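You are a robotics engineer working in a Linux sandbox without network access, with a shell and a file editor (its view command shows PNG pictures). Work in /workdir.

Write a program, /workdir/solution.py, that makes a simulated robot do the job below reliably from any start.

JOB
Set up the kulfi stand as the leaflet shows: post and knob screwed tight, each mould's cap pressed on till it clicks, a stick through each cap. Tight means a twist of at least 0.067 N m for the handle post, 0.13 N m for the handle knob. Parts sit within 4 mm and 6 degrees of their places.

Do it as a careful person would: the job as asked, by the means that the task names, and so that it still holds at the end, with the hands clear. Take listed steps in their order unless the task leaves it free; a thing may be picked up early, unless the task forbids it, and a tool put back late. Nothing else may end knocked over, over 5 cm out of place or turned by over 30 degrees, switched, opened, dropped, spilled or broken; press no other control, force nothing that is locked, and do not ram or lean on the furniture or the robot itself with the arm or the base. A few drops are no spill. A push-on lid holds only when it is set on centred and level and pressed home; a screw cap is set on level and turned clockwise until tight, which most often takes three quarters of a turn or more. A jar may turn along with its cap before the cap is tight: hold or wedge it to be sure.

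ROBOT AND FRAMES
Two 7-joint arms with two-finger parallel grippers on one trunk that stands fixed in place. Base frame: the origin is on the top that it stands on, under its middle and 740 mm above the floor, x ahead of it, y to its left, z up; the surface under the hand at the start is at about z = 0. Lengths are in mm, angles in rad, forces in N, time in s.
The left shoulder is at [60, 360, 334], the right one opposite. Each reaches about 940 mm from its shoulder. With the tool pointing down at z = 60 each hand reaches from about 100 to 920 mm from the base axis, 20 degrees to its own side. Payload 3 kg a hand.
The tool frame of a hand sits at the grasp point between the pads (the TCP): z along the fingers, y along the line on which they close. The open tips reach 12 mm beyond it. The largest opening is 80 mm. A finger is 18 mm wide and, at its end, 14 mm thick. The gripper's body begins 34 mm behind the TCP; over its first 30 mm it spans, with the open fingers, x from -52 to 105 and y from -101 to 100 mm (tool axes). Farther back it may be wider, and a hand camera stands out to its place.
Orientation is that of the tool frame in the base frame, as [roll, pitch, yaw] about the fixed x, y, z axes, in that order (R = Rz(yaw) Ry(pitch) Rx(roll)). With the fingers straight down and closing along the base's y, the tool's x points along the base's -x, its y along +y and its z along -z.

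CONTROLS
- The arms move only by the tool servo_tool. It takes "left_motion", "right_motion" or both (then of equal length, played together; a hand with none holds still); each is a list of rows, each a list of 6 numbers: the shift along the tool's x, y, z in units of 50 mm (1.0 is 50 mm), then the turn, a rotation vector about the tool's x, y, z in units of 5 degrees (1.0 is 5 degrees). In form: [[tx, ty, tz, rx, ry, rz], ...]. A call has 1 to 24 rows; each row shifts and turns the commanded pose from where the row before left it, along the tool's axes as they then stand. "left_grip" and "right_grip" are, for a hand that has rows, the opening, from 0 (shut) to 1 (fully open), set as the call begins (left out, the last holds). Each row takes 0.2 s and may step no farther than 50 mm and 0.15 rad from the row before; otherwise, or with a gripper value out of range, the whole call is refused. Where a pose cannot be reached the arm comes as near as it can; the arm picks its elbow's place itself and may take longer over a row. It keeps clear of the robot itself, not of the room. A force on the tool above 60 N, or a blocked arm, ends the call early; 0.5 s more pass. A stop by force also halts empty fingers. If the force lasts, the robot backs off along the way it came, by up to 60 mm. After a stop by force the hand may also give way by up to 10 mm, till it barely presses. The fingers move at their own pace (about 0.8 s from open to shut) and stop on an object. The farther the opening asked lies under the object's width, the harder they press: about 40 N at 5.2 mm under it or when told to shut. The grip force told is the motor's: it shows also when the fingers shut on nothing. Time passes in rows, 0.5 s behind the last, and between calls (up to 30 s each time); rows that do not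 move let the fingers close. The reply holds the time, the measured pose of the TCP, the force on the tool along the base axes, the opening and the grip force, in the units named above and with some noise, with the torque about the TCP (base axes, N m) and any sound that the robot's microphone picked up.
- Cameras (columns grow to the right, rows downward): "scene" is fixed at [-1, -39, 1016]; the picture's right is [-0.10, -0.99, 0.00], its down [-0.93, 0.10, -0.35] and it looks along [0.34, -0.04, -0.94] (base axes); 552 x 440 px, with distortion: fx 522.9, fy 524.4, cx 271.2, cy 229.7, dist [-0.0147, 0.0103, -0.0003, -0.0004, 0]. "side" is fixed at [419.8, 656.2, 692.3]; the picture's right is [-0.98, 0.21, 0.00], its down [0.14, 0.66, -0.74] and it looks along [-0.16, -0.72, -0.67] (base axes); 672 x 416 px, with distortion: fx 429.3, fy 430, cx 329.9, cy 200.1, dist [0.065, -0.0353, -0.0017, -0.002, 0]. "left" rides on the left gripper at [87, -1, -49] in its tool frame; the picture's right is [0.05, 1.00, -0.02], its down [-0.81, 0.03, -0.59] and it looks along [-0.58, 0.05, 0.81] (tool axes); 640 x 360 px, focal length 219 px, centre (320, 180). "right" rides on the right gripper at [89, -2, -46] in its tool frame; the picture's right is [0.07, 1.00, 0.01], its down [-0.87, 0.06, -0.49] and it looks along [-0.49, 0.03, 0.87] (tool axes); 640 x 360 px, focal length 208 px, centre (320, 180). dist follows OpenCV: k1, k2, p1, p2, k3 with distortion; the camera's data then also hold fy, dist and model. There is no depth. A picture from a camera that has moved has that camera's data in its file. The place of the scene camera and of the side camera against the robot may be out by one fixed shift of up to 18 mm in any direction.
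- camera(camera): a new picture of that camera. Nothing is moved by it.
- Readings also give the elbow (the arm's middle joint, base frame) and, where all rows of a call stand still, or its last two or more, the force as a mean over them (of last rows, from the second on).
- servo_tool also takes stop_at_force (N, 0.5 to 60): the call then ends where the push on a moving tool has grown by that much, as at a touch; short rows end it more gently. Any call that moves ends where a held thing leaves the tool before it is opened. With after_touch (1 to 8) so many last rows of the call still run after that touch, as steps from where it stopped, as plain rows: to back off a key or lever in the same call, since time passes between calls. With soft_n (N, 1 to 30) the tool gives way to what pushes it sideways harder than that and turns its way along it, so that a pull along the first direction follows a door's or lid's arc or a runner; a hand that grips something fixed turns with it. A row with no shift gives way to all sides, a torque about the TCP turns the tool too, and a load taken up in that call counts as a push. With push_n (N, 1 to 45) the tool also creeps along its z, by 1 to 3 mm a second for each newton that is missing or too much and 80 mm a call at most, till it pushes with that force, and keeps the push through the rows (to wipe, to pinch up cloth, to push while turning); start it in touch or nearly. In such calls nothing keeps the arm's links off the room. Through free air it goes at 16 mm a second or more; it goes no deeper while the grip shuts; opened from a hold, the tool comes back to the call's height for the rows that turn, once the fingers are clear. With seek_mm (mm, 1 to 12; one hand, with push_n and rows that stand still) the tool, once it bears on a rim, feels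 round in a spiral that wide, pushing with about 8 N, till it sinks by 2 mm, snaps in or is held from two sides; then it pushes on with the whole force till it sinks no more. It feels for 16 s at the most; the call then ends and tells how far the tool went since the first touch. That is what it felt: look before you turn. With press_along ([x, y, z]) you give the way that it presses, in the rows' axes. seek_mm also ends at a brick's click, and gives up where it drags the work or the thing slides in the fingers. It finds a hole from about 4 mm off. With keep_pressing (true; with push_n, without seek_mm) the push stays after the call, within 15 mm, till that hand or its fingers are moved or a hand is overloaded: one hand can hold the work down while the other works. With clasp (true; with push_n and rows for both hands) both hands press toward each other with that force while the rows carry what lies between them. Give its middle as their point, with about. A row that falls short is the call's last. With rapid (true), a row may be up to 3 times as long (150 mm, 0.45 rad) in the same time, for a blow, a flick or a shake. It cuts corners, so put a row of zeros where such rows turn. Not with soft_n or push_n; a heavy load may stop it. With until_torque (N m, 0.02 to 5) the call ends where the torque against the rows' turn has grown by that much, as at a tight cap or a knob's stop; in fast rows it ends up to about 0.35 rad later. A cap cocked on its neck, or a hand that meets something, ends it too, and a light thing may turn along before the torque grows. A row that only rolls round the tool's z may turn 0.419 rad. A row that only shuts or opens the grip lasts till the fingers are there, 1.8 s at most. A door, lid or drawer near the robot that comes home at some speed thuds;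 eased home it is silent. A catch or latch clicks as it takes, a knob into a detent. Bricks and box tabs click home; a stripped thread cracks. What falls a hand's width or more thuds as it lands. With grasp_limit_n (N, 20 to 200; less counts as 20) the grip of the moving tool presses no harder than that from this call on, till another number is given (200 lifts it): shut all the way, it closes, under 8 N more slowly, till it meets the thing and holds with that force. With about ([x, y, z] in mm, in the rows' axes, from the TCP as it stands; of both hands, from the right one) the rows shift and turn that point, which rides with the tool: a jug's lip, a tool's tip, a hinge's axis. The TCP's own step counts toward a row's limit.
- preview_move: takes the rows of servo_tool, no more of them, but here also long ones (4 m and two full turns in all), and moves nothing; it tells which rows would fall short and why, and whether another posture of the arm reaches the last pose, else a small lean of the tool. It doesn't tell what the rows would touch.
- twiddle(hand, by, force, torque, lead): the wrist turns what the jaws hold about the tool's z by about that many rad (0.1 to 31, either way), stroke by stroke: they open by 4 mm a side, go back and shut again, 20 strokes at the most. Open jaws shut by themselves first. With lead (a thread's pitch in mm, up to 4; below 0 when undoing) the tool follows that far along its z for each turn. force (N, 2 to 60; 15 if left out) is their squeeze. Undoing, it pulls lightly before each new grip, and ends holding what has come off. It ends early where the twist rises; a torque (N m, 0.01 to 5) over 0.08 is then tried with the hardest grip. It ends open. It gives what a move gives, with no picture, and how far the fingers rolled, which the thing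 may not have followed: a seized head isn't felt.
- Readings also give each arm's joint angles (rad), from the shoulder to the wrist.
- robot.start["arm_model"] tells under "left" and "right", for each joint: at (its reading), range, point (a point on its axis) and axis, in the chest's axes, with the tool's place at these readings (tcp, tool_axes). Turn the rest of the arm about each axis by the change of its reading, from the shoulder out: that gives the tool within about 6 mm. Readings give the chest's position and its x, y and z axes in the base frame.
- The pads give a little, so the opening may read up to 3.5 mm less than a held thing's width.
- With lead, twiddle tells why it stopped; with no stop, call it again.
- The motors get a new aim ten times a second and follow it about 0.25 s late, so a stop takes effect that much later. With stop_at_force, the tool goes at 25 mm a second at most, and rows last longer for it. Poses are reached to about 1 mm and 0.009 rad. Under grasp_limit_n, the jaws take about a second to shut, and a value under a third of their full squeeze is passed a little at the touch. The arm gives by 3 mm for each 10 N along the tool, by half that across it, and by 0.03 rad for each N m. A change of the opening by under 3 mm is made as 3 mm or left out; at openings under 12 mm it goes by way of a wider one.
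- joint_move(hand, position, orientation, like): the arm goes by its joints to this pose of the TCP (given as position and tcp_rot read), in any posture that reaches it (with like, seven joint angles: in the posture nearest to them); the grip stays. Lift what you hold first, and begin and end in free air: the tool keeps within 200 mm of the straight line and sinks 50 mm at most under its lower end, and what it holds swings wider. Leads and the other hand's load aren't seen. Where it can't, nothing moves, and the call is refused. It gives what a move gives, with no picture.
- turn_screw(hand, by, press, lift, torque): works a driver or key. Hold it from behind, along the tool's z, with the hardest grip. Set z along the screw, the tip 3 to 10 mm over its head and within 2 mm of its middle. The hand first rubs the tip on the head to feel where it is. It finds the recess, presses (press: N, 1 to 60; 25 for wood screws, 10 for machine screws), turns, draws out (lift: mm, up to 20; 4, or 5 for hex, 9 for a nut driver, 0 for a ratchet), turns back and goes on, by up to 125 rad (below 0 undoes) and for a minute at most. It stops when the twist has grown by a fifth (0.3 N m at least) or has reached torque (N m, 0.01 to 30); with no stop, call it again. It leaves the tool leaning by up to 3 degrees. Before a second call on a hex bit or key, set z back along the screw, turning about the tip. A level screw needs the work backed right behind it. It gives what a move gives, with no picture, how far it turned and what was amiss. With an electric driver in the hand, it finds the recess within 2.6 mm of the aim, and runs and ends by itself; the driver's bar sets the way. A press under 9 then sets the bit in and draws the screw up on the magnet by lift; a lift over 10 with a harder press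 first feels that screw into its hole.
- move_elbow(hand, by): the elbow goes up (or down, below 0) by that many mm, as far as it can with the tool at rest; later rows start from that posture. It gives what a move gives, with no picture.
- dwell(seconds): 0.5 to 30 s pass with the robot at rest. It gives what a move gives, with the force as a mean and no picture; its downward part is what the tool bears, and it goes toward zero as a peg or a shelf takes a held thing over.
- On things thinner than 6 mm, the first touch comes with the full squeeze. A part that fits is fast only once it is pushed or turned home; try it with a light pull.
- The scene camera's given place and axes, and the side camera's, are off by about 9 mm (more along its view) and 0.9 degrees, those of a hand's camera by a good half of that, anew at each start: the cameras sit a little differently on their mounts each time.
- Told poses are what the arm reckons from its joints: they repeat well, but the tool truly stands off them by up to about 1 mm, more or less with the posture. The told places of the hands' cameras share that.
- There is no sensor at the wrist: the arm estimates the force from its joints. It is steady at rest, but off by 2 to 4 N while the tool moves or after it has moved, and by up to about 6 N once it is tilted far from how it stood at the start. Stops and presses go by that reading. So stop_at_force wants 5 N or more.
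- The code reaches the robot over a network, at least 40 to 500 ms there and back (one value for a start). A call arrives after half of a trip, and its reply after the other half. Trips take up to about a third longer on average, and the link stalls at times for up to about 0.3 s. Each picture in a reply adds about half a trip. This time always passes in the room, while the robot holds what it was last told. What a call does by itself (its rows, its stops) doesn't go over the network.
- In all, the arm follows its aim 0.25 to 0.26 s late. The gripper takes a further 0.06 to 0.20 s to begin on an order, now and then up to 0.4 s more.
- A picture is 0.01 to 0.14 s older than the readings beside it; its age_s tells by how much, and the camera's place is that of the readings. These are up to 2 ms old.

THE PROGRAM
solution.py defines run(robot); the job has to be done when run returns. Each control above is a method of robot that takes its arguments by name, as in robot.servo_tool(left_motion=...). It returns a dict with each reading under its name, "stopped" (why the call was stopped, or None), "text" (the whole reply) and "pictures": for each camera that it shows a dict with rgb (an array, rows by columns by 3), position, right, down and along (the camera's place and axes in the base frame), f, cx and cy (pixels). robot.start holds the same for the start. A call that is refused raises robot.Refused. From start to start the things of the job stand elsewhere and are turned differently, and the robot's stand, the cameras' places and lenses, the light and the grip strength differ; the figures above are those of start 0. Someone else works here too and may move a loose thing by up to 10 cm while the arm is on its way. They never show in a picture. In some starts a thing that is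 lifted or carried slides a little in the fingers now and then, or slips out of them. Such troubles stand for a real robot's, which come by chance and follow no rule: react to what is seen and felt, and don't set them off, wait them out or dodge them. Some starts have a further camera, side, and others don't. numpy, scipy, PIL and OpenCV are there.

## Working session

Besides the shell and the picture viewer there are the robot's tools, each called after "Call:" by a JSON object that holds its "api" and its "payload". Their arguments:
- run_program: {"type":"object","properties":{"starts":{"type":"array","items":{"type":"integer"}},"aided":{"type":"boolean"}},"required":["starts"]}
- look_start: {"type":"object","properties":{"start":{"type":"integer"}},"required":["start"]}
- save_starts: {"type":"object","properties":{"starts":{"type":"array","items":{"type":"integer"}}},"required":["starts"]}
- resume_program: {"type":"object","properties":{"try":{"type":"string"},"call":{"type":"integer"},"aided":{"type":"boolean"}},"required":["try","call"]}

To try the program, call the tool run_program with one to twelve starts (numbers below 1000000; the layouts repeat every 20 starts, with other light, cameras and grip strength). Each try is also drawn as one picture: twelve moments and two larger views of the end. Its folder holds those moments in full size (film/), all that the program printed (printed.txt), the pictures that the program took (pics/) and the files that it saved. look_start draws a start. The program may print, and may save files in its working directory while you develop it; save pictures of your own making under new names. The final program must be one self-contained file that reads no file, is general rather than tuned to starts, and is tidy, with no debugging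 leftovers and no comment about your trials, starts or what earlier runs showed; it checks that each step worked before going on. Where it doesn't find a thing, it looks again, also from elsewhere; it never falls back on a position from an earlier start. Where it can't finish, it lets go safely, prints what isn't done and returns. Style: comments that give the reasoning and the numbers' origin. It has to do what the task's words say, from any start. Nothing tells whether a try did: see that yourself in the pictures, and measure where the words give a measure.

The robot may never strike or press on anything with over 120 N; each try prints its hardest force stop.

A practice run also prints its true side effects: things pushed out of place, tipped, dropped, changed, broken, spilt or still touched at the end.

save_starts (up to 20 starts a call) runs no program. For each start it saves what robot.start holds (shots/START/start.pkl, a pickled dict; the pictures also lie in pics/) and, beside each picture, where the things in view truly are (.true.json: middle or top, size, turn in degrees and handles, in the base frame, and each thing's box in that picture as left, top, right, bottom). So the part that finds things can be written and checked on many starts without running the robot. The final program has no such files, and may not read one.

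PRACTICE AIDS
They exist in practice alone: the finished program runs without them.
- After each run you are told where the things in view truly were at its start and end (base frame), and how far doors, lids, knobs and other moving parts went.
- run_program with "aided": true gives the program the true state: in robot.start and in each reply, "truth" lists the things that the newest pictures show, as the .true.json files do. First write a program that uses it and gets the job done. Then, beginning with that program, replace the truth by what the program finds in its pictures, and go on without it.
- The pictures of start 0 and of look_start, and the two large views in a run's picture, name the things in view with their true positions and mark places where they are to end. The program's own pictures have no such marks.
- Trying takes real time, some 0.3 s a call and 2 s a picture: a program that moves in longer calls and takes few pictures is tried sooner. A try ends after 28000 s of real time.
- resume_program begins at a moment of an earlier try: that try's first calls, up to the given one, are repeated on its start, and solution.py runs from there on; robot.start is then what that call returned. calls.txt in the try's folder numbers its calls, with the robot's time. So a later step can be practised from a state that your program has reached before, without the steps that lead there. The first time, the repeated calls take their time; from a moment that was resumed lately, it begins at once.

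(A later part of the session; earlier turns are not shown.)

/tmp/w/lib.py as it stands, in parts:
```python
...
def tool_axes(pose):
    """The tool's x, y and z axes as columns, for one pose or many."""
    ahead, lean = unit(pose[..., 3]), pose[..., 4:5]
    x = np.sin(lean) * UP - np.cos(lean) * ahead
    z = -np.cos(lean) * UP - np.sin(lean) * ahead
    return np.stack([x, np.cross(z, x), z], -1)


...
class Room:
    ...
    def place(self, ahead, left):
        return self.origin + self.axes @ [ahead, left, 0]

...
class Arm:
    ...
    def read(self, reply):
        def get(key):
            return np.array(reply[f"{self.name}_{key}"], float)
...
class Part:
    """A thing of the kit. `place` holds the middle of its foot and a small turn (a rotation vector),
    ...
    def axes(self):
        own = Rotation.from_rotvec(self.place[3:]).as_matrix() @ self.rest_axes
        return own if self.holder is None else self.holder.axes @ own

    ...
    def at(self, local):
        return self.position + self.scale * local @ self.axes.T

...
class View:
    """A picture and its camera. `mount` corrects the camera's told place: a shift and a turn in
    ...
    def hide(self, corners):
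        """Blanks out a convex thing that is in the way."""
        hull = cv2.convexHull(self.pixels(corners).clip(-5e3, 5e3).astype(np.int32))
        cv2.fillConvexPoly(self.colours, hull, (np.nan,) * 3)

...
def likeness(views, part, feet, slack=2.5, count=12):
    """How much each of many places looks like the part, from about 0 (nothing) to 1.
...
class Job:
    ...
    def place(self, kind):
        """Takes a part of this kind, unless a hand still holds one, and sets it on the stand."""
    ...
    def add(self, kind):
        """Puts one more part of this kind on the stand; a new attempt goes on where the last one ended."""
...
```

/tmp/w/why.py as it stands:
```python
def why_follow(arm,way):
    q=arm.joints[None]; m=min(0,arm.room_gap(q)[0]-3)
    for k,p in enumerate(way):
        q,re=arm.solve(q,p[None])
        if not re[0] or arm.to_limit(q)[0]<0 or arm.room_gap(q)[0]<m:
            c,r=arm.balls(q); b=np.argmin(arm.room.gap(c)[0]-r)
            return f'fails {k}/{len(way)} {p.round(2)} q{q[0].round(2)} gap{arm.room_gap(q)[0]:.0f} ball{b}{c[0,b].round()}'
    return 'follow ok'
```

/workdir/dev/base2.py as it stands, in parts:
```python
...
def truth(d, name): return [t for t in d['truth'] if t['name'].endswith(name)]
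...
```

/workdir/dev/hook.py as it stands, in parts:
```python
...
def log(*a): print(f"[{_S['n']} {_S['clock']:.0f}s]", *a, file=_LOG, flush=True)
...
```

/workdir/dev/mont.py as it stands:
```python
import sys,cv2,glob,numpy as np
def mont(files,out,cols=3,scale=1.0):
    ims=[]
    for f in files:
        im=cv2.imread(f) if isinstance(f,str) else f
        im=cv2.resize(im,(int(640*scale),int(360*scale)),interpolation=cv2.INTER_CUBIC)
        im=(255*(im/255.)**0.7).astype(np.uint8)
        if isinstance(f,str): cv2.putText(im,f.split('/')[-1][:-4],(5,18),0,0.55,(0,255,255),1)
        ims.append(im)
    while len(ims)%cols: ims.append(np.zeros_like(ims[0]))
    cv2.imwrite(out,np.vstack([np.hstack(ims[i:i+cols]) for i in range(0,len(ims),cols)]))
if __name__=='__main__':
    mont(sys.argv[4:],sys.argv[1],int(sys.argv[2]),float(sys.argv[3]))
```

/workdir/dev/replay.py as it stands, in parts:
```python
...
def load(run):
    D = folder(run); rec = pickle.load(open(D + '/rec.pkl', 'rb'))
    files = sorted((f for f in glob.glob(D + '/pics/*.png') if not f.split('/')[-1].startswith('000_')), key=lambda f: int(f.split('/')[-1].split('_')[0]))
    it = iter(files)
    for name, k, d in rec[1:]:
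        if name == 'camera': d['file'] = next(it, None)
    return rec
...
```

```bash
cd /workdir; cat dev/replay.py; cat dev/calls.py; cat /tmp/w/plan3.py; cat /tmp/w/plan.py | head -80
```

```text
"""Feeds a recorded run's replies back to a program, or lists its pictures."""
import pickle, glob, numpy as np, cv2, types, importlib.util
def folder(run): return sorted(glob.glob(f'/workdir/runs/*{run}'))[-1]
def load(run):
    D = folder(run); rec = pickle.load(open(D + '/rec.pkl', 'rb'))
    files = sorted((f for f in glob.glob(D + '/pics/*.png') if not f.split('/')[-1].startswith('000_')), key=lambda f: int(f.split('/')[-1].split('_')[0]))
    it = iter(files)
    for name, k, d in rec[1:]:
        if name == 'camera': d['file'] = next(it, None)
    return rec
def fill(d):
    if 'file' in d: return dict(d, pictures={c: dict(p, rgb=cv2.imread(d['file'])[..., ::-1].copy()) for c, p in d['pictures'].items()})
    return d
class Stop(BaseException): pass
class Replay:
    class Refused(Exception): pass
    def __init__(s, run, until=1e9): s.rec = load(run); s.start = s.rec[0][2]; s.i = 0; s.n = 0; s.until = until
    def __getattr__(s, name):
        def call(**k):
            if s.n >= s.until: raise Stop()
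            s.i += 1; nm, kk, d = s.rec[s.i]; assert nm == name, (s.i, nm, name)
            if isinstance(d, str): raise s.Refused(d)
            s.n += 1
            return fill(d)
        return call
def module(run):
    src = open(folder(run) + '/solution.py').read().split("\n_HOOKS = ")[0]; M = types.ModuleType('old'); exec(compile(src, 'old', 'exec'), M.__dict__); return M
def state(run, until):
    M = module(run); j = M.Job(Replay(run, until))
    try: j.assemble()
    except Stop: pass
    return M, j
def views(M, run, a, b, mounts):
    """Views of calls a..b, made by module M."""
    rec = load(run); r = types.SimpleNamespace(start=rec[0][2]); arms = {h: M.Arm(r, h, M.Room()) for h in ('left', 'right')}; out = []; n = 0
    for name, k, d in rec[1:]:
        if isinstance(d, str): continue
        n += 1
        for h, arm in arms.items():
            if h + '_joint angles' in d: arm.read(d)
        if name == 'camera' and a <= n <= b and k['camera'] in arms:
            arm = arms[k['camera']]; arm.mount = mounts[arm.name]; r.camera = lambda camera, d=d: fill(d)
            v = arm.view(); v.n = n; v.truth = d.get('truth'); v.pose = arm.pose; v.arm = arm.name; out.append(v)
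    return out
import sys; sys.path.insert(0,'/workdir/dev')
import numpy as np, replay
np.set_printoptions(precision=2,suppress=True,linewidth=250)
run,a,b=sys.argv[1],int(sys.argv[2]),int(sys.argv[3]); n=0
for name,k,d in replay.load(run)[1:]:
    if isinstance(d,str): continue
    n+=1
    if a<=n<=b:
        h=k.get('hand') or k.get('camera') or ('left' if 'left_motion' in k else 'right')
        if name=='camera': print(n,'camera',d['file'].split('/')[-1])
        elif name=='preview_move': print(n,'preview',d['text'][-150:].replace('\n',' ') if 'short' in d['text'] else '')
        else: print(n,name[:5],h[0],len(k.get(h+'_motion',[])),*[f'{x[-4:]}={v:.2f}' for x,v in k.items() if isinstance(v,(int,float))],'p',d[h+'_position'],'F',d[h+'_ft_force'],'o',d[h+'_opening'],d[h+'_finger_force'],*(['q',np.array(d[h+'_joint angles'])] if len(sys.argv)>4 else []),'STOP' if d['stopped'] else '',d.get('heard',''))
from plan import *
import pickle
CAPS=pickle.load(open('/workdir/dev/caps.pkl','rb')); L=pickle.load(open('/workdir/dev/layouts.pkl','rb'))
CAPS[3].append(np.array([130.,-560]))
class V:
    def __init__(s,arm): s.eye=arm.position+arm.axes@M.EYE
M.Job.view=lambda s,arm: V(arm); M.spot=lambda *a: []; M.Job.note=lambda *a: None; M.Job.track_stand=lambda *a: 0; M.darkness_beside=lambda *a: 0
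import os; exec(open('/tmp/w/why.py').read())
if os.environ.get('WHY'):
    cr=M.Job.can_reach; pl=M.Arm.play; seen=set()
    def can_reach(j,arm,pose,lift,op,cols):
        r=cr(j,arm,pose,lift,op,cols)
        if not r and (key:=(arm.name,tuple(pose[:2].round(-1)),pose[4])) not in seen:
            seen.add(key); h=arm.hover(pose,30); way=np.r_[arm.way_to(h,j.travel_height(arm)),M.line(h,pose,12)]; c=M.clearance(way,op,cols)
            print('  ',arm.name,pose,'clear',c.min().round(1),way[c.argmin()],why_follow(arm,way))
        return r
    def play(arm,poses,*a,**k):
        if not arm.can_follow(poses): print('PLAY',arm.name,why_follow(arm,poses))
        return pl(arm,poses,*a,**k)
    M.Job.can_reach=can_reach; M.Arm.play=play
for n in map(int,sys.argv[1:]):
    j=setup(n); s=j.scale[0]; t=time.time(); out=[]
    j.loose=[M.Part(K[u['name']],np.r_[u['centre'][:2],j.counter+(8 if u['kind'] in ('stick','mould','post') else 0)],j.scale) for u in L[n] if u['kind'] not in ('stand','cap')]+[M.Part(M.CAP,np.r_[c,j.counter+8],j.scale) for c in CAPS[n]]
    for kind in M.HANDLING:
        tries=0
        while j.free_seats(kind) and any(p.kind is kind for p in j.loose):
            try:
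                arm,ro,p=j.choose_part(kind); j.failures.append((arm,ro,p.position)); j.use(arm); M.span(p.position-arm.other.base)<M.span(p.position-arm.base) and j.park(arm.other,p.position); views=j.survey(arm,p.at(M.UP*kind.height/2)); pose,way=j.choose_grasp(arm,ro,p,views) or j.turn_stand(arm,kind)
                g=M.clearance([pose],p.width+12,j.obstacles(p))[0]
                arm.travel(way[1] if way else arm.hover(pose,30),j.travel_height(arm))
                if way: out.append(f'ROLLED {kind.name} {p.position[:2].round()} {way[0][-1]} {np.abs(arm.joints-way[0][0]).max():.2f}'); arm.swing(way[0])
                arm.move(pose,10); j.loose.remove(p); arm.held=p.held_by(arm); arm.move(M.shifted(pose,up=25) if way else arm.hover(pose,28),12)
                seat,home=j.bring(arm,False); g2=M.clearance([home],p.width+6,j.obstacles())[0]; arm.held=None; j.tried=[]
                j.fitted[kind,seat]=M.Part(kind,j.seat_foot(kind,seat),j.scale,j.stand); nv=len(j.inspect(arm)); tries=0
                if kind in M.TIGHT or g<6 or g2<2.5 or len(views)<3 or nv<2: out.append(f'{kind.name} {arm.name[0]} {pose[4]} g{g:.0f}/{g2:.0f} v{len(views)}{nv}')
                if kind in M.TIGHT: a,pose,st=j.over_handle(kind); a.move(M.shifted(pose,up=50)); out.append(f'T{a.name[0]}{st:.1f}')
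            except M.Trouble as e:
                import traceback; out.append(f'!{e} {[f.name for f in traceback.extract_tb(e.__traceback__)][1:3]}{e.__traceback__.tb_lineno}'); tries+=1
                for a in j.arms: a.held=None
                if tries>2: break
    print(n,round(time.time()-t),'; '.join(out),flush=True)
import sys, time; sys.path.insert(0,'/workdir/dev')
import numpy as np, lib as M, fake
np.set_printoptions(precision=2, suppress=True, linewidth=200)
K={'kulfi mould':M.MOULD,'kulfi stick':M.STICK,'handle post':M.POST,'handle knob':M.KNOB,'kulfi mould cap':M.CAP}
def setup(n):
    r=fake.Fake(n,M); j=M.Job(r); T=r.start['truth']
    st=[t for t in T if t['name']=='kulfi stand'][0]; s=st['size'][0]/179
    j.scale[:]=s; j.stand.place[:]=[*st['centre'][:2],st['centre'][2]-33.5*s,0,0,np.radians(st['yaw'])]
    j.room.anchor(j.stand.position*[1,1,0],np.radians(st['yaw']+90))
    j.loose=[M.Part(K[t['name']],np.array(t['centre'])-M.UP*s*K[t['name']].height/2,j.scale) for t in T if t['name'] in K]
    return j
if __name__=='__main__':
  for n in map(int,sys.argv[1:]):
    j=setup(n)
    for kind in (M.POST,M.KNOB):
        ps=[p for p in j.loose if p.kind is kind]
        if not ps: print(n,kind.name,'not in truth'); continue
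        p=ps[0]; t=time.time()
        try:
            j.use(j.left); j.look(j.left,p.position); r=j.choose_grasp(j.left,p,[j.left.view()])
        except M.Trouble as e: r=e
        print(n,kind.name,p.position,'r',round(M.span(p.position-j.left.base)),r,round(time.time()-t,1))
        j.loose.remove(p); j.fitted[kind,0]=M.Part(kind,j.seat_foot(kind,0),j.scale,j.stand)
```

```bash
cd /workdir; sed -n 300,309p runs/036_start65/log.txt | cut -c1-200; python3 dev/calls.py 036_start65 1131 1150; grep -n "take stick" runs/036_start70/log.txt | cut -c1-150
```

```text
[1128 1969s] < choose_grasp right False stick[ 463.28 -327.72    2.02] (V,V,V) = [ 463.28 -327.72  125.9     0.08    0.3 ] 
[1136 1985s] < take stick = open 4.6 w 6.2 held [-37.57   0.   118.2    0.     0.     0.  ]
[1142 1993s] < track_stand (V) = 0.39 [313.04 -72.35  -3.39  19.3 ] err[1.  0.6 0.2]
[1144 1996s] < track_stand (V) = 0.19 [313.06 -72.45  -3.39  19.22] err[1.1 0.5 0.2]
[1147 2001s] < bring right False = (5,[ 362.37 -113.57  133.88    0.55    0.32]) held [-37.36   0.1  118.85   0.02  -0.82   0.01]
[1148 2006s]    stopped: stopped in row 20 (right hand): the force on the tool changed by as much as was asked; the commanded pose now 
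[1149 2007s]    stopped: stopped in row 2 (right hand): the force on the tool changed by as much as was asked; the commanded pose now l
[1149 2007s] < lower right [ 362.37 -113.57  133.88    0.55    0.32] 16 = 15.82
[1149 2007s] !! TROUBLE a stick did not go in in add/place
[1149 2007s] > recover
1131 camera 1200_right.png
1132 servo r 2 p [463.7, -328.4, 157.0] F [-1.4, 1.0, 1.7] o 18.6 0.1  
1133 servo r 2 p [463.7, -328.2, 157.0] F [-1.7, 1.3, 1.4] o 18.6 0.0  
1134 servo r 7 orce=7.00 p [462.8, -328.2, 124.7] F [0.2, 0.7, 1.0] o 18.6 0.0  
1135 servo r 1 grip=0.00 p [462.8, -328.2, 124.8] F [0.4, 0.6, 1.2] o 6.1 53.7  
1136 servo r 3 p [463.2, -328.2, 152.7] F [0.0, -0.1, 0.5] o 4.6 54.3  
1137 servo r 6 p [462.9, -328.2, 301.0] F [0.5, 0.1, -1.3] o 4.6 54.0  
1138 preview 
1139 preview 
1140 servo r 10 p [359.5, -114.8, 287.9] F [0.4, -0.2, 0.0] o 4.6 54.0  
1141 joint r 0 p [359.6, -115.1, 288.0] F [0.2, -0.4, -0.8] o 4.6 54.3  
1142 camera 1211_right.png
1143 servo r 3 p [359.4, -114.8, 240.4] F [-1.0, -0.3, 0.2] o 4.6 53.8  
1144 camera 1213_right.png
1145 servo r 2 p [363.2, -113.5, 235.6] F [0.0, -0.3, 1.3] o 4.6 53.9  
1146 servo r 2 p [362.2, -113.1, 235.5] F [0.7, -1.1, 1.2] o 4.6 53.9  
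1147 servo r 2 p [362.0, -113.2, 235.5] F [0.2, -0.7, 0.5] o 4.6 53.8  
1148 servo r 24 orce=7.00 p [362.9, -113.6, 149.7] F [0.5, -1.5, 1.1] o 4.6 54.6 STOP 
1149 servo r 14 orce=7.00 p [363.1, -114.0, 149.7] F [0.2, -1.5, 0.9] o 4.6 54.2 STOP 
1150 servo r 3 p [362.2, -113.8, 149.4] F [0.6, -1.1, -0.4] o 4.6 54.2  
243:[1009 1314s] < take stick = open 6.0 w 6.2 held [-36.77   0.   119.89   0.     0.     0.  ]
257:[1052 1371s] < take stick = open 6.2 w 6.2 held [-36.98   0.   119.81   0.     0.     0.  ]
271:[1096 1426s] < take stick = open 6.2 w 6.2 held [-36.55   0.   120.1    0.     0.     0.  ]
285:[1140 1477s] < take stick = open 6.2 w 6.2 held [-37.93   0.   119.59   0.     0.     0.  ]
299:[1181 1524s] < take stick = open 6.0 w 6.2 held [-36.46   0.   119.84   0.     0.     0.  ]
313:[1224 1573s] < take stick = open 4.7 w 6.2 held [-36.91   0.   119.27   0.     0.     0.  ]
```

```bash
cd /workdir; cat dev/crop.py; ls runs/036_start65/pics | awk -F_ '$1>1150 && $1<1260' | tr '\n' ' '; P=runs/036_start65/pics; python3 dev/crop.py v/a.png 2 600 $P/1165_right.png:320:260:100 $P/1213_right.png:320:260:100
```

```text
import sys,cv2,numpy as np
# usage: crop.py out cols size  file:cx:cy:half[:rot] ...
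out,cols,size=sys.argv[1],int(sys.argv[2]),int(sys.argv[3])
ims=[]
for a in sys.argv[4:]:
    p=a.split(':'); im=cv2.imread(p[0]); cx,cy,h=map(int,p[1:4])
    im=cv2.copyMakeBorder(im,h,h,h,h,0)[cy:cy+2*h,cx:cx+2*h]
    im=cv2.resize(im,(size,size),interpolation=cv2.INTER_CUBIC)
    im=(255*(im/255.)**0.7).astype(np.uint8)
    if len(p)>4: im=im[::-1,::-1].copy()
    ims.append(im)
while len(ims)%cols: ims.append(np.zeros_like(ims[0]))
cv2.imwrite(out,np.vstack([np.hstack(ims[i:i+cols]) for i in range(0,len(ims),cols)]))
1154_right.json 1154_right.png 1166_right.json 1166_right.png 1168_right.json 1168_right.png 1181_right.json 1181_right.png 1184_right.json 1184_right.png 1187_right.json 1187_right.png 1191_right.json 1191_right.png 1195_right.json 1195_right.png 1200_right.json 1200_right.png 1211_right.json 1211_right.png 1213_right.json 1213_right.png 1223_right.json 1223_right.png 1227_right.json 1227_right.png 1231_right.json 1231_right.png 1233_right.json 1233_right.png 1242_right.json 1242_right.png 1245_right.json 1245_right.png 1249_right.json 1249_right.png 1251_right.json 1251_right.png 1259_right.json 1259_right.png [ WARN:0@0.007] global loadsave.cpp:275 findDecoder imread_('runs/036_start65/pics/1165_right.png'): can't open/read file: check file path/integrity
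Traceback (most recent call last):
  File "/workdir/dev/crop.py", line 8, in <module>
    im=cv2.resize(im,(size,size),interpolation=cv2.INTER_CUBIC)
cv2.error: OpenCV(4.12.0) /io/opencv/modules/imgproc/src/resize.cpp:4208: error: (-215:Assertion failed) !ssize.empty() in function 'resize'
```

```bash
cd /workdir; P=runs/036_start65/pics; python3 dev/crop.py v/a.png 2 600 $P/1166_right.png:320:260:100 $P/1211_right.png:320:260:100
```

```text
(no output)
```

View /workdir/v/a.png

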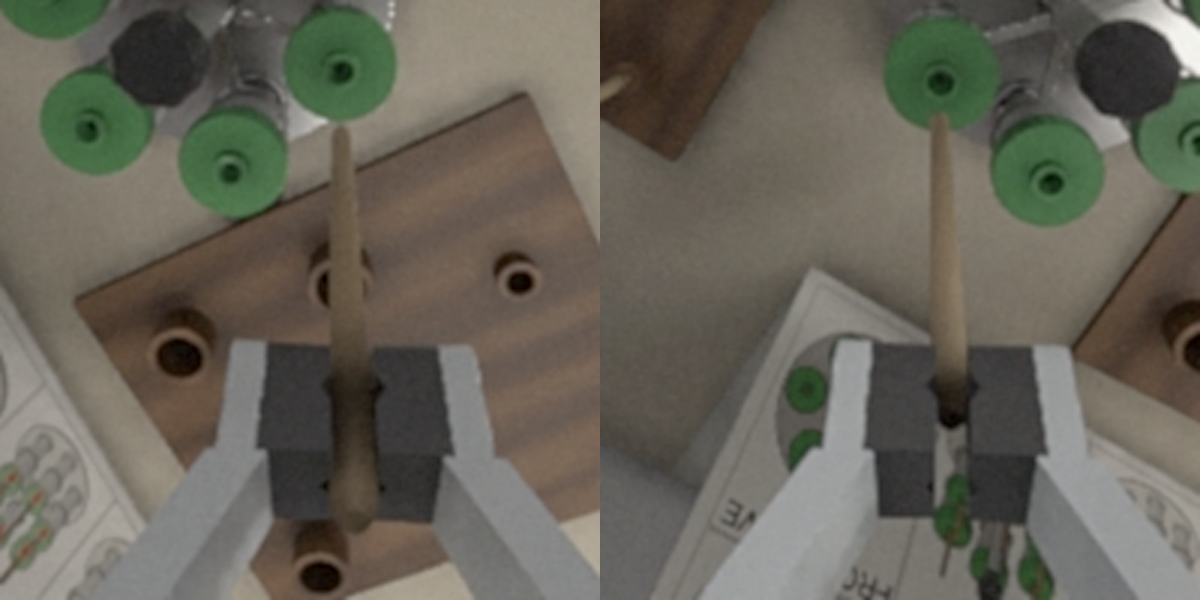

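```bash
cd /tmp/w; cat > held.py <<'E'
"""Collects pictures of held parts with the truth."""
import sys,re,glob,pickle; sys.path.insert(0,'/workdir/dev')
import numpy as np, replay, lib as M
from scipy.spatial.transform import Rotation as R
N={'mould':'kulfi mould','stick':'kulfi stick','post':'handle post','knob':'handle knob','cap':'kulfi mould cap'}
def arr(s): return np.array(s.split(),float)
out=[]
for D in sorted(glob.glob('/workdir/runs/03[2-9]_*')):
    run=D.split('/')[-1]
    try: L=open(D+'/log.txt').read().split('\n'); rec=replay.load(run)
    except Exception as e: print(run,e); continue
    rec=[r for r in rec[1:] if not isinstance(r[2],str)]
    mounts={}; takes={}
    for l in L:
        if '< calibrate' in l:
            g=re.findall(r'\[([^\]]*)\]',l); h=l.split()[4]; mounts[h]=arr(g[1])/[1,1,1,57,57,57]; sc=float(l.split(']')[3].split()[0])
        if '< take' in l: takes[int(l[1:].split()[0])]=(l.split()[4],arr(re.findall(r'\[([^\]]*)\]',l)[-1]))
    cur=None
    for n,(name,k,d) in enumerate(rec,1):
        if 'left_opening' in d: last=d
        if n in takes:
            h='left' if 'left_motion' in k else 'right'; cur=(h,*takes[n],n)
        if cur and cur[0]+'_finger_force' in d and d[cur[0]+'_finger_force']<5: cur=None
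        if cur and name=='camera' and k['camera']==cur[0] and d.get('file'):
            h=cur[0]; p=np.array(last[h+'_position']); A=R.from_euler('xyz',last[h+'_tcp_rot']).as_matrix()
            T=[t for t in d.get('truth',[]) if t['name']==N[cur[1]] and np.linalg.norm(t['centre']-p)<95]
            t=min(T,key=lambda t:np.linalg.norm(t['centre']-p)) if T else None
            out.append(dict(run=run,n=n,take=cur[3],kind=cur[1],place=cur[2],p=p,A=A,op=last[h+'_opening'],pic=d['pictures'][h],file=d['file'],mount=mounts[h],scale=sc,truth=t))
pickle.dump(out,open('held.pkl','wb'))
from collections import Counter; print(Counter((o['kind'],o['truth'] is not None) for o in out)); print([o['truth'] for o in out if o['truth'] and o['truth'].get('tilt',0)>10][:2])
E
/workdir/dev/build; time python3 held.py
```

```text
1573 /tmp/w/lib.py
Counter({('mould', True): 382, ('stick', True): 327, ('cap', False): 250, ('cap', True): 100, ('knob', True): 87, ('post', True): 76})
[{'name': 'handle post', 'centre': [311.0, -123.0, 205.0], 'size': [15.0, 15.0, 80.0], 'yaw': -144.0, 'tilt': 14, 'foot_top_z': [164.0, 246.0]}, {'name': 'handle knob', 'centre': [312.0, -170.0, 213.0], 'size': [33.0, 33.0, 27.0], 'yaw': 158.0, 'tilt': 29, 'foot_top_z': [190.0, 236.0]}]
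real	0m5.285s
user	0m5.323s
sys	0m0.148s
```

```bash
cd /tmp/w; cat > h1.py <<'E'
import pickle,numpy as np,lib as M
np.set_printoptions(precision=1,suppress=True,linewidth=200)
H=pickle.load(open('held.pkl','rb')); K={k.name:k for k in M.HANDLING}
for kind in K:
    rows=[];seen=set()
    for o in H:
        if o['kind']!=kind or not o['truth'] or (o['run'],o['take']) in seen: continue
        seen.add((o['run'],o['take']))
        f=o['place'][:3]; up=-f/np.linalg.norm(f); side=np.array([0,1,0.]); ah=np.cross(side,up)
        lean=np.arctan2(o['A'][2,0],-o['A'][2,2])
        if abs(np.arctan2(up[0],-up[2])-lean)>0.15: continue
        up=o['A'].T@M.UP; ah=np.cross(side,up)
        c=(o['truth']['centre']-o['p'])@o['A']; e=c-(f+up*o['scale']*K[kind].height/2)
        rows.append([e@ah,e@side,e@up,o['truth'].get('tilt',0),o['op']/o['scale']])
        if abs(rows[-1][2])>4.5 or abs(rows[-1][0])>2.5 or rows[-1][3]>2: print('  ',kind,o['run'],o['n'],np.array(rows[-1]),round(lean,2))
    rows=np.array(rows); print(kind,len(rows),'median',np.median(rows,0),'mad',1.48*np.median(np.abs(rows-np.median(rows,0)),0))
E
python3 h1.py
```

```text
post 28 median [ 0.1 -0.   0.3  0.  15.9] mad [0.5 0.5 0.4 0.  0.1]
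knob 23 median [ 0.3  0.1  1.2  0.  29.5] mad [0.4 0.3 0.5 0.  0.3]
   mould 032_start48 674 [-2.5  0.6 -2.2  3.  40. ] 0.6
   mould 036_start61 620 [-3.2  0.7 -0.9  5.  40.2] 0.46
   mould 036_start86 919 [-2.  -0.1  0.5  3.  40.4] 0.55
mould 167 median [ 0.2  0.  -0.   0.  40.9] mad [0.6 0.4 0.5 0.  0.5]
   cap 032_start40 778 [-56.2  -3.4 -23.    0.   47.1] 0.31
   cap 032_start40 821 [-57.8   1.4 -23.4   0.   46.7] 0.33
   cap 032_start42 900 [ 36.4  55.1 -24.8   0.   46.7] 0.49
   cap 032_start44 656 [-0.3 -0.4  1.4  3.  46.7] 0.84
   cap 032_start44 731 [-65.2   7.4 -23.2   0.   46.5] 0.09
   cap 032_start44 818 [-63.    1.4 -24.2   0.   47.4] 0.33
   cap 032_start48 911 [-63.1  -1.  -23.9   0.   46.3] 0.33
   cap 032_start48 964 [ 36.   54.  -23.    0.   47.3] 0.49
   cap 032_start49 846 [-0.6  0.1  1.   4.  47.3] 0.73
   cap 032_start49 949 [-59.8  -1.3 -23.1   0.   47.5] 0.31
   cap 032_start49 1119 [ 34.2 -51.6 -23.4   0.   47.3] 0.48
   cap 032_start50 879 [-0.7  0.4  0.   4.  47.1] 0.72
   cap 032_start50 980 [-65.8   2.  -23.5   0.   47.5] 0.61
   cap 035_start41 827 [-63.4   1.1 -25.2   0.   46.5] 0.48
   cap 035_start44 758 [ 64.6   4.3 -24.3   0.   47.5] -0.13
   cap 035_start44 818 [ 64.9  -1.6 -23.6   0.   47.3] -0.14
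   cap 035_start57 894 [-65.4  -3.8 -23.7   0.   47. ] 0.22
   cap 035_start59 821 [ 35.6  45.8 -24.    0.   47. ] 0.49
   cap 035_start59 864 [ 29.6 -52.2 -23.3   0.   46.7] 0.46
   cap 036_start60 836 [-57.8   2.2 -22.7   0.   47.1] 0.33
   cap 036_start60 885 [ 37.   42.6 -23.1   0.   46.8] 0.47
   cap 036_start61 1021 [-65.8   4.8 -24.5   0.   46.5] 0.6
   cap 036_start61 1115 [ 49.3 -43.3 -25.    0.   47.5] 0.67
   cap 036_start63 763 [-66.6  -0.4 -24.5   0.   46.2] 0.33
   cap 036_start63 950 [ 38.5  50.9 -24.1   0.   47.1] 0.47
   cap 036_start65 918 [-63.4   3.7 -24.3   0.   46.9] 0.47
   cap 036_start68 1038 [-59.  -16.7 -24.    0.   46.6] 0.89
   cap 036_start69 1098 [ 31.  -50.9 -24.7   0.   46.6] 0.84
   cap 036_start70 736 [-0.1 -0.4  1.   4.  47.1] 0.72
   cap 036_start70 785 [-63.9  -6.6 -23.3   0.   47.1] 0.2
   cap 036_start70 879 [-65.3   6.3 -24.2   0.   47.1] 0.73
   cap 036_start72 907 [ 37.8 -53.4 -24.4   0.   47.1] 0.47
   cap 036_start75 1121 [-60.5   1.7 -23.9   0.   46.1] 0.32
cap 49 median [ -0.3   0.2 -23.1   0.   47. ] mad [53.7  1.8  2.   0.   0.4]
   stick 032_start50 1308 [  0.3   0.2 -16.7   1.    4.6] 0.31
   stick 036_start65 1142 [  0.5   1.7 -16.1   1.    4.5] 0.3
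   stick 036_start69 1187 [2.2 0.2 4.6 0.  5.9] 0.3
   stick 036_start69 1229 [-0.   0.7  7.7  0.   5.9] 0.3
   stick 036_start70 1230 [  0.3  -0.  -20.6   1.    4.4] 0.3
stick 127 median [0.1 0.1 1.9 0.  5.9] mad [0.5 0.4 0.7 0.  0.1]
```

```bash
cd /tmp/w; cat > h2.py <<'E'
import pickle,numpy as np,lib as M,cv2,types,sys
from scipy.spatial.transform import Rotation as R
np.set_printoptions(precision=1,suppress=True,linewidth=200)
H=pickle.load(open('held.pkl','rb')); K={k.name:k for k in M.HANDLING}
def make(o):
    v=M.View(dict(o['pic'],rgb=cv2.imread(o['file'])[...,::-1].copy()),o['mount'])
    arm=types.SimpleNamespace(position=o['p'],axes=o['A'],opening=o['op'])
    for side in (-1,1):
        finger=[[x,side*(o['op']/2+y),z] for x in (-12,12) for y,z in ((1,14),(17,14),(1,-36),(32,-36))]
        v.hide(o['p']+finger@o['A'].T)
    p=M.Part(K[o['kind']],o['place'][:3],np.array([o['scale']]),arm)
    first=[x for x in H if x['run']==o['run'] and x['take']==o['take']][0]
    lean=np.arctan2(-o['place'][0],o['place'][2]); l2=np.arctan2(first['A'][2,0],-first['A'][2,2])
    if abs(l2-lean)<0.15: lean=l2
    p.rest_axes=M.tool_axes(np.array([0,0,0,0,lean])).T
    return v,p
def err(o,p):
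    if not o['truth']: return np.full(4,np.nan)
    e=p.at(M.UP*p.kind.height/2)-o['truth']['centre']; y=o['A'][:,1]
    return np.array([e@np.cross(y,M.UP),e@y,e[2],np.degrees(np.arccos(min(p.axes[2,2],1)))-o['truth'].get('tilt',0)])
if __name__=='__main__':
  for o in H:
    if o['kind']!='stick': continue
    v,p=make(o); e0=err(o,p); place=p.place.copy(); S=[]; slides=np.arange(-10,26,1.); swings=np.arange(-0.6,0.61,0.01)
    for s in swings:
        p.place[:3]=R.from_rotvec([0,s,0]).apply(place[:3]); p.place[4]=s
        S.append(M.likeness([v],p,p.position-slides[:,None]*p.axes[:,2],1.5,48))
    S=np.array(S); i,k=np.unravel_index((S-0.05*np.tanh(np.abs(swings)/0.05)[:,None]).argmax(),S.shape)
    p.place[:3]=R.from_rotvec([0,swings[i],0]).apply(place[:3]); p.place[4]=swings[i]; p.place[:3]-=slides[k]*(o['A'].T@p.axes[:,2])
    e=err(o,p)
    if np.abs(e0).max()>4 or np.abs(e).max()>4 or abs(e[0])>1.3: print(o['run'],o['n'],e0,e,slides[k],round(swings[i],2),f'{S[i,k]:.2f} {S[60].max():.2f} {S.max():.2f}')
E
time python3 h2.py | head -70
```

```text
032_start40 1000 [-0.1 -0.9 -2.4  0.1] [-14.7  -0.9  -1.6  16. ] 1.0 0.28 0.18 -0.13 0.18
032_start40 1002 [ 1.  -0.3 -1.4  0.3] [14.8 -0.3 10.1 18.6] -9.0 -0.33 0.16 0.09 0.16
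032_start40 1043 [-0.1  0.8 -1.6  0.3] [ -2.4   0.8 -26.6   1.7] 25.0 0.03 0.89 0.85 0.90
032_start40 1084 [ 0.5 -0.  -3.1  0. ] [ 3.1 -0.  -3.   2.9] 0.0 -0.05 0.65 0.52 0.65
032_start40 1126 [ 0.3 -0.2 -2.6  0.1] [ 2.3 -0.2 -1.6  2.3] -1.0 -0.04 0.65 0.55 0.65
032_start40 1128 [ 0.6 -0.  -2.3 -0.6] [ 1.7 -0.  -3.3  0.5] 1.0 -0.02 0.58 0.55 0.58
032_start40 1172 [-0.5 -0.2 -4.3  0.1] [-0.  -0.2 -2.3  0.7] -2.0 -0.01 0.63 0.61 0.64
032_start40 1212 [ 0.5 -0.2 -1.2  0.1] [10.2 -0.2 -0.3 10.9] 0.0 -0.19 0.53 0.42 0.53
032_start40 1214 [-0.2 -0.5 -1.8  0.6] [-0.2 -0.5  4.2  0.6] -6.0 0.0 0.42 0.42 0.42
032_start42 943 [-1.3  0.1 -2.9  0.2] [ -3.8   0.1 -26.9   1.7] 24.0 0.03 0.32 0.27 0.32
032_start42 945 [-1.2  0.7 -2.6  0.1] [ -2.1   0.7 -27.6   0.7] 25.0 0.01 0.30 0.29 0.30
032_start42 986 [ 0.1 -0.6 -2.8  0.3] [ -1.6  -0.6 -27.7   1.2] 25.0 0.02 0.90 0.87 0.91
032_start42 988 [ 0.8 -0.7 -2.9  0.3] [ 0.8 -0.7 -4.9  0.3] 2.0 0.0 0.92 0.92 0.92
032_start42 1028 [-1.6 -0.4 -2.6  0.1] [ 8.7 -0.4 -1.8 10.3] 0.0 -0.18 0.62 0.52 0.62
032_start42 1030 [-1.2 -0.9 -2.5 -0.3] [12.9 -0.9 -0.  12.6] -1.0 -0.25 0.45 0.36 0.45
032_start42 1070 [-0.3 -1.4 -3.1  0. ] [-5.6 -1.4 -4.8  5.2] 2.0 0.09 0.82 0.76 0.82
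032_start42 1072 [-0.7 -1.  -3.7 -0.6] [-0.7 -1.  -4.7 -0.6] 1.0 0.0 0.84 0.84 0.85
032_start42 1112 [-0.  -1.1 -3.5 -0.4] [-0.  -1.1 -4.5 -0.4] 1.0 0.0 0.82 0.82 0.82
032_start48 1245 [-0.6 -0.6 -1.7 -0.7] [  3.3  -0.6 -23.6   1.6] 22.0 -0.05 0.53 0.49 0.53
032_start48 1283 [-0.2  0.4 -1.5 -0.9] [-0.2  0.4 -9.5 -0.9] 8.0 0.0 0.40 0.40 0.40
032_start48 1285 [-0.4  0.3 -1.2 -0.7] [-3.   0.3 -9.1  1.4] 8.0 0.04 0.30 0.22 0.30
032_start49 1214 [ 0.3 -0.3 -1.4  0.4] [ -1.3  -0.3 -25.4   1.2] 24.0 0.02 0.83 0.76 0.83
032_start49 1216 [ 0.4 -0.  -2.2 -0.1] [ 0.3 -0.  -5.2 -0.1] 3.0 0.0 0.83 0.83 0.83
032_start49 1260 [-0.7  0.2 -2.5  0. ] [ -2.2   0.2 -26.4   1.1] 24.0 0.02 0.17 0.14 0.19
032_start49 1262 [-0.6 -0.2 -2.2  0.1] [ 37.3  -0.2 -18.1  28.8] 25.0 -0.5 0.23 0.10 0.23
032_start49 1301 [-0.1  0.5 -1.7  0.2] [-5.1  0.5 -3.5  5.2] 2.0 0.09 0.54 0.41 0.54
032_start49 1343 [-0.8  0.3 -1.6  0.5] [ -0.8   0.3 -26.6   0.5] 25.0 0.0 0.74 0.74 0.77
032_start49 1345 [-0.2  0.4 -1.6  0.6] [ 0.4  0.4 -4.5  1.1] 3.0 -0.01 0.78 0.77 0.78
032_start49 1386 [-0.2 -0.4 -1.7  0.2] [-5.3 -0.4 -4.5  5.2] 3.0 0.09 0.71 0.59 0.71
032_start49 1388 [ 0.3  0.5 -2.3 -0.2] [ 0.9  0.5 -5.3 -0.7] 3.0 -0.01 0.64 0.60 0.64
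032_start49 1427 [ 0.6  0.1 -3.8  0.1] [-5.4  0.1 -4.6  6.3] 1.0 0.11 0.85 0.72 0.85
032_start49 1429 [-0.1 -0.3 -3.7  0.7] [ 1.  -0.3 -4.7 -0.4] 1.0 -0.02 0.80 0.76 0.80
032_start50 1063 [-0.9  0.1 -1.2  0.2] [-41.2   0.1  -7.4  32.1] 18.0 0.56 0.08 -0.15 0.08
032_start50 1065 [-0.8 -0.2 -1.1  0.4] [-42.1  -0.2  -9.2  31.7] 20.0 0.56 0.12 -0.08 0.12
032_start50 1106 [ 0.1  0.3 -0.9  0.1] [ -4.    0.3 -25.8   2.9] 25.0 0.05 0.63 0.55 0.63
032_start50 1222 [-0.5 -0.7 -0.4  0.2] [-5.9 -0.7 -2.1  5.2] 2.0 0.09 0.74 0.60 0.74
032_start50 1264 [-0.8  0.5 -0.8  0.3] [-6.2  0.5 -2.5  5.2] 2.0 0.09 0.32 0.22 0.32
032_start50 1308 [-0.3  0.2 16.7 -0.7] [-4.8  0.2  9.9  3. ] 7.0 0.07 0.75 0.65 0.75
032_start50 1310 [-0.6  0.6 17.3  0.3] [-0.5  0.6 11.3  0.3] 6.0 0.0 0.75 0.75 0.75
032_start50 1318 [ 1.  -0.5 17.  -0.5] [-4.2 -0.5  8.2  3.1] 9.0 0.08 0.76 0.62 0.76
032_start50 1320 [ 0.9 -0.4 16.6 -0.8] [-1.  -0.4 10.6  0.5] 6.0 0.03 0.76 0.72 0.76
032_start50 1330 [ 0.9 -0.8 17.2 -0.4] [-5.6 -0.8  8.5  4.2] 9.0 0.1 0.75 0.59 0.75
032_start50 1332 [ 1.1 -0.4 17.3 -0.7] [-1.2 -0.4 17.4  1. ] 0.0 0.04 0.76 0.71 0.76
032_start50 1342 [ 2.5 -0.7 17.2 -1.4] [-5.3 -0.7  8.7  4.3] 9.0 0.12 0.74 0.57 0.74
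032_start50 1344 [ 1.7 -0.4 17.3 -2.3] [-1.4 -0.4 10.4 -0.5] 7.0 0.05 0.75 0.69 0.75
032_start50 1355 [ 2.  -0.3 16.7 -1.3] [-5.2 -0.3  7.1  3.6] 10.0 0.11 0.75 0.58 0.75
032_start50 1357 [ 2.5 -0.3 16.6 -1. ] [-1.  -0.3 15.7  0.5] 1.0 0.06 0.75 0.67 0.75
032_start50 1367 [ 2.2 -0.  17.3 -0.8] [-4.4 -0.   6.6  2.6] 11.0 0.1 0.72 0.51 0.72
032_start50 1369 [ 1.5 -0.1 17.1 -0.9] [-0.2 -0.1 17.1 -1.4] 0.0 0.03 0.70 0.66 0.70
032_start50 1379 [ 1.5 -0.7 16.7  0.8] [-5.  -0.7  5.9  3. ] 11.0 0.1 0.71 0.53 0.71
032_start50 1381 [ 1.7 -1.  16.8  0.8] [-12.4  -1.   16.2  11. ] 2.0 0.24 0.72 0.65 0.72
032_start50 1389 [ 1.8 -0.6 17.   0.9] [-4.7 -0.6  6.2  2.8] 11.0 0.1 0.73 0.51 0.73
032_start50 1391 [ 1.6 -0.3 16.8  1.3] [-1.9 -0.3 14.8  0.1] 2.0 0.06 0.73 0.68 0.73
035_start41 1090 [-0.1 -0.2 -2.1  0.1] [ -3.5  -0.2 -27.    2.3] 25.0 0.04 0.87 0.78 0.87
035_start41 1259 [ 0.2 -0.1 -2.1  0.2] [33.9 -0.1  4.6 33.2] 3.0 -0.58 0.30 -0.06 0.30
035_start41 1261 [ 0.1 -0.1 -2.3  0.2] [29.4 -0.1 10.  32.7] -4.0 -0.57 0.24 0.05 0.24
035_start41 1301 [ 0.2 -0.3 -2.   0.1] [-5.4 -0.3 -5.8  5.2] 4.0 0.09 0.72 0.59 0.72
035_start41 1303 [-0.   0.3 -2.3  0.1] [-0.   0.3 -6.3  0.1] 4.0 0.0 0.72 0.72 0.72
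035_start41 1347 [-0.3  0.1 -2.3  0.1] [-6.5  0.1 -6.   5.7] 4.0 0.1 0.82 0.70 0.82
035_start41 1349 [-0.9  0.4 -2.3  0.3] [-0.2  0.4 -6.3  0.4] 4.0 -0.01 0.83 0.81 0.83
035_start41 1391 [-0.2  0.3 -2.7  0. ] [ -1.9   0.3 -27.6   1.1] 25.0 0.02 0.76 0.71 0.78
035_start41 1393 [-0.3  0.9 -2.3  0. ] [-0.3  0.9 -4.3  0. ] 2.0 0.0 0.83 0.83 0.83
035_start44 996 [-0.  -0.5 -1.8  0.1] [ -0.9  -0.5 -25.8   0.6] 24.0 0.01 0.83 0.81 0.87
035_start44 998 [ 0.4 -0.5 -1.5  0.3] [ 0.3 -0.5 -4.5  0.3] 3.0 0.0 0.86 0.86 0.86
035_start44 1039 [ 0.8  0.1 -2.4 -0.7] [ 0.8  0.1 -4.4 -0.7] 2.0 0.0 0.81 0.81 0.84
035_start44 1041 [ 0.7  0.3 -2.5  0.3] [ 1.3  0.3 -4.5  0.9] 2.0 -0.01 0.87 0.86 0.87
035_start44 1083 [ 0.3 -0.3 -2.   0.2] [-5.6 -0.3 -3.7  5.7] 2.0 0.1 0.90 0.83 0.90
035_start44 1085 [-0.  -0.2 -2.3  0.2] [-0.  -0.2 -4.3  0.2] 2.0 0.0 0.91 0.91 0.91
035_start44 1124 [-0.3  0.1 -1.6 -0.8] [ 0.3  0.1 -4.6 -0.4] 3.0 -0.01 0.92 0.89 0.93
035_start44 1126 [ 0.8 -0.1 -1.9 -0.8] [ 0.8 -0.1 -4.9 -0.8] 3.0 0.0 0.93 0.93 0.93Traceback (most recent call last):
  File "/tmp/w/h2.py", line 31, in <module>
    if np.abs(e0).max()>4 or np.abs(e).max()>4 or abs(e[0])>1.3: print(o['run'],o['n'],e0,e,slides[k],round(swings[i],2),f'{S[i,k]:.2f} {S[60].max():.2f} {S.max():.2f}')
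                                                                 ~~~~~^^^^^^^^^^^^^^^^^^^^^^^^^^^^^^^^^^^^^^^^^^^^^^^^^^^^^^^^^^^^^^^^^^^^^^^^^^^^^^^^^^^^^^^^^^^^^^^^^^^
BrokenPipeError: [Errno 32] Broken pipe

real	0m17.358s
user	0m17.033s
sys	0m0.122s
```

```bash
cd /workdir; for k in mould cap stick; do echo $k; for D in runs/03[2-6]_*; do awk -v k=$k '/> add /{on=($0 ~ "add " k)} on && /< lower/{printf "%.0f ", $NF}' $D/log.txt; done | tr ' ' '\n' | sort -n | uniq -c | awk '{printf "%s:%s ", $2, $1}'; echo; done
```

```text
mould
-2:1 -1:3 -0:10 0:52 1:95 2:9 3:1 
cap
-3:2 -2:17 -1:41 -0:25 0:27 1:29 2:6 3:1 6:1 
stick
-11:1 -8:1 -4:8 -3:32 -2:50 -1:30 -0:2 1:1 7:1 9:1 15:3 16:8 17:1 19:3 71:1 76:1 79:1 
```

```bash
cd /workdir; grep -n -A14 -m1 "turn_stand" runs/036_start86/log.txt | cut -c1-220; grep -B12 -m1 "turn_stand" runs/036_start86/log.txt | cut -c1-200; grep -E "over_handle|calibrate" runs/036_start86/log.txt | cut -c1-200 | head -8
```

```text
280:[908 1410s] > turn_stand right mould
281-[908 1410s] !! TROUBLE no hand can turn the knob in over_handle
282-[908 1410s] > recover
283-[910 1414s] < way_out [1.09 1.09 0.09 0.52 0.52 1.46 1.67] .. 232.24 = right 2
284-[916 1422s] < swing [0.78 0.04 0.   2.2  0.3  1.32 0.5 ] = True [0.78 0.04 0.01 2.2  0.3  1.32 0.5 ]
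285-[916 1422s] > add mould
286-[923 1430s] < track_stand (V,V) = 0.62 [285.73 166.4  -11.71  15.76] err[ 0.7  0.4 -2.1]
287-[924 1430s]    robot says no right [244.31 206.73  73.65   1.13   0.61]  row 4 (row 4: the arm would meet the other arm; short by 20.0 mm and 0.07 rad; another posture of the arm reaches the last pose)
288-[924 1430s] > turn_stand right mould
289-[924 1430s] !! TROUBLE no hand can turn the knob in over_handle
290-[924 1430s] > recover
291-[926 1435s] < way_out [ 1.11  0.31  0.01  1.56 -0.01  1.57  0.  ] .. 231.25 = right 2
292-[928 1438s] < swing [ 0.9   0.11  0.    2.11 -0.    1.43  0.  ] = True [ 0.96  0.1  -0.07  2.11  0.    1.42 -0.01]
293-[928 1438s] > add mould
294-[934 1446s] < track_stand (V,V) = 0.19 [285.86 166.32 -11.71  15.8 ] err[ 0.9  0.3 -2.1]
[869 1352s] < lower left [325.23 122.57  73.34  -2.03   0.62] 16 = 0.86
[878 1363s] < track_stand (V,V) = 0.64 [285.4  165.91 -11.71  15.73] err[ 0.4 -0.1 -2.1]
[878 1363s] < confirm mould left 5 = 0.95 off [-0.23 -0.28  0.15] err[ 0.7 -0.8 -1.5] True
[878 1363s] > add mould
[878 1363s] < choose_part mould = (right,False,mould[319.12 412.44  -3.67])
[888 1386s]    joints off right [312.73 391.27 243.    -0.24   0.  ] [ 1.18  1.02  0.17  0.71 -0.15  1.41  1.53] [ 1.    1.09  0.64  0.7  -0.56  1.46  1.64]
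[889 1386s] REFUSED joint_move it found no way there; nothing moved
[896 1395s] < survey right [319.12 412.44  36.42] = 3 mould (320,413,-3:0.94) | stick (435,1,-6:0.52)
[896 1395s] < nearest mould [319.12 412.44  -3.67] = [319.51 412.83  -2.83   0.     0.     0.  ] 0.94 err[ 0.5  0.8 -0.7]
[898 1395s] < choose_grasp right False mould[319.51 412.83  -2.83] (V,V,V) = [319.51 412.83  74.51  -0.59   0.6 ] 
[905 1406s] < take mould = open 38.1 w 39.6 held [-43.93   0.    64.31   0.     0.     0.  ]
[908 1410s]    robot says no right [244.   206.27  73.65   1.13   0.6 ]  row 14,15 (row 14: the arm would meet the other arm; short by 6.0 mm and 0.052 rad; another posture of the arm reaches the last
[908 1410s] > turn_stand right mould
[7 20s] > calibrate right
[40 73s] < calibrate right = [-2.99  6.28 -1.47  0.42  0.49  0.16] [285.09 164.44  -9.76   0.     0.     0.68] 0.937 err[ 0.1  0.4 -0.4]
[40 73s] > calibrate left
[74 138s] < calibrate left = [ 5.99 -1.2   2.01  0.12  0.35 -0.03] [285.12 163.56 -11.71   0.     0.     0.68] 0.943 err[ 0.1 -0.4 -2.1]
[442 687s] < over_handle post = (right,[285.55 164.77 105.24   4.31   0.  ],4.70)
[573 899s] < over_handle knob = (right,[284.19 165.03 134.48   4.31   0.  ],4.70)
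[908 1410s] !! TROUBLE no hand can turn the knob in over_handle
[924 1430s] !! TROUBLE no hand can turn the knob in over_handle
```

```bash
cd /workdir; python3 dev/calls.py 036_start86 879 884 q | cut -c1-200; python3 - <<'E'
import sys; sys.path.insert(0,'/workdir/dev')
import pickle,numpy as np
L=pickle.load(open('/workdir/dev/layouts.pkl','rb')); C=pickle.load(open('/workdir/dev/caps.pkl','rb'))
for n in range(20):
    g=lambda k:[tuple(int(x) for x in u['centre'][:2]) for u in L[n] if u['kind']==k]
    m=np.array(g('mould')); s=np.array(g('stick')); c=np.array(C[n])
    print(n,'st',*g('stand'),'p',*g('post'),'k',*g('knob'),'m',m.mean(0).round(),'s',s.mean(0).round(),'c',c.mean(0).round())
E
```

```text
879 preview 
880 servo l 24 grip=1.00 p [255.1, 753.4, 296.6] F [0.0, 0.4, -5.1] o 79.6 0.0 q [-0.18 -0.26 -0.89  2.31 -0.19  1.23  0.17]  
881 servo l 3 grip=1.00 p [219.4, 770.0, 300.1] F [1.9, 1.0, -2.0] o 79.6 0.1 q [-0.24 -0.29 -0.91  2.31 -0.23  1.22  0.2 ]  
882 joint l 0 p [219.5, 770.1, 300.0] F [-0.7, 1.4, -3.4] o 79.6 0.0 q [-1.18 -0.17 -0.02  2.32 -0.01  1.19  0.01]  
883 preview 
884 servo l 4 grip=1.00 p [219.4, 770.2, 300.0] F [-0.8, 0.0, -3.5] o 79.6 0.1 q [-1.18 -0.17 -0.02  2.31  0.    1.2  -0.  ]  
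0 st (300, -29) p (253, 177) k (98, 233) m [410. 206.] s [ 471. -266.] c [ 299. -344.]
1 st (318, -63) p (246, 183) k (122, 139) m [414. 127.] s [ 458. -328.] c [ 289. -331.]
2 st (286, 14) p (198, 257) k (167, 233) m [351. 282.] s [ 451. -245.] c [ 336. -326.]
3 st (285, -160) p (247, 43) k (287, 156) m [403.  66.] s [ 434. -439.] c [ 267. -458.]
4 st (285, 110) p (206, 325) k (167, 301) m [379. 336.] s [ 454. -149.] c [ 255. -174.]
5 st (312, -74) p (227, 147) k (239, 248) m [394. 167.] s [ 463. -349.] c [ 279. -390.]
6 st (285, 164) p (188, 349) k (92, 466) m [345. 377.] s [450. -90.] c [ 308. -137.]
7 st (319, -58) p (251, 126) k (97, 147) m [410. 143.] s [ 469. -318.] c [ 330. -390.]
8 st (247, -119) p (129, 87) k (34, 106) m [300.  83.] s [ 450. -340.] c [ 334. -412.]
9 st (266, 68) p (234, 313) k (285, 292) m [366. 278.] s [ 398. -196.] c [ 229. -188.]
10 st (321, 37) p (259, 258) k (220, 331) m [428. 236.] s [ 447. -249.] c [ 290. -272.]
11 st (297, 95) p (240, 310) k (246, 348) m [407. 286.] s [ 434. -198.] c [ 248. -194.]
12 st (338, -106) p (229, 94) k (136, 123) m [392. 124.] s [ 528. -344.] c [ 358. -422.]
13 st (286, 90) p (226, 310) k (199, 414) m [405. 286.] s [ 419. -183.] c [ 243. -164.]
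14 st (303, -41) p (204, 162) k (27, 177) m [367. 210.] s [ 482. -302.] c [ 298. -326.]
15 st (275, -72) p (119, 84) k (-26, 73) m [255. 159.] s [ 530. -231.] c [ 384. -336.]
16 st (318, 122) p (241, 338) k (207, 400) m [409. 362.] s [ 473. -145.] c [ 308. -149.]
17 st (293, -3) p (207, 230) k (163, 235) m [369. 220.] s [ 452. -260.] c [ 300. -295.]
18 st (290, 86) p (242, 280) k (277, 408) m [393. 284.] s [ 420. -174.] c [ 254. -194.]
19 st (328, 28) p (282, 253) k (171, 251) m [458. 246.] s [ 488. -260.] c [ 293. -231.]
```

```bash
cd /workdir; P=runs/036_start71/pics; python3 dev/mont.py v/a.png 2 1 $P/1144_left.png $P/1148_left.png $P/1152_left.png $P/000_scene.png; cat dev/bexp; grep -E "says no" runs/036_start71/log.txt | cut -c1-260 | tail -5
```

```text
#!/bin/bash
cd /workdir/dev; { cat p1_motion.py p2_vision.py p3_job.py /tmp/w/exp.py; echo; echo "_HOOKS = r'''"; cat hooks.txt; echo "'''"; cat hook.py; } > ../solution.py; python3 -c "compile(open('../solution.py').read(),'s','exec')"
[1100 1572s]    robot says no left [  24.69 -240.03   12.98   -1.4    -0.45]  row 1,2,3,4,5,6,7,8 (row 1: the arm would meet the robot's body; short by 7.0 mm and 0.0 rad; no clear posture reaches the last pose from here; it do
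[1153 1682s]    robot says no left [  48.57 -110.88  219.09   -0.14    0.3 ]  row 23,24 (row 23: the arm would meet the other arm; short by 11.0 mm and 0.017 rad; no clear posture reaches the last pose from here; it does with t
[1174 1711s]    robot says no left [  24.87 -239.91   12.36   -1.4    -0.45]  row 1,2,3,4,5,6,7,8 (row 1: the arm would meet the robot's body; short by 9.0 mm and 0.0 rad; no clear posture reaches the last pose from here; it do
[1227 1821s]    robot says no left [  48.58 -110.74  219.09   -0.14    0.3 ]  row 23,24 (row 23: the arm would meet the other arm; short by 11.0 mm and 0.017 rad; no clear posture reaches the last pose from here; it does with t
[1248 1880s]    robot says no left [  25.04 -240.11   11.91   -1.4    -0.45]  row 1,2,3,4,5,6,7,8 (row 1: the arm would meet the robot's body; short by 9.0 mm and 0.0 rad; no clear posture reaches the last pose from here; it do
```

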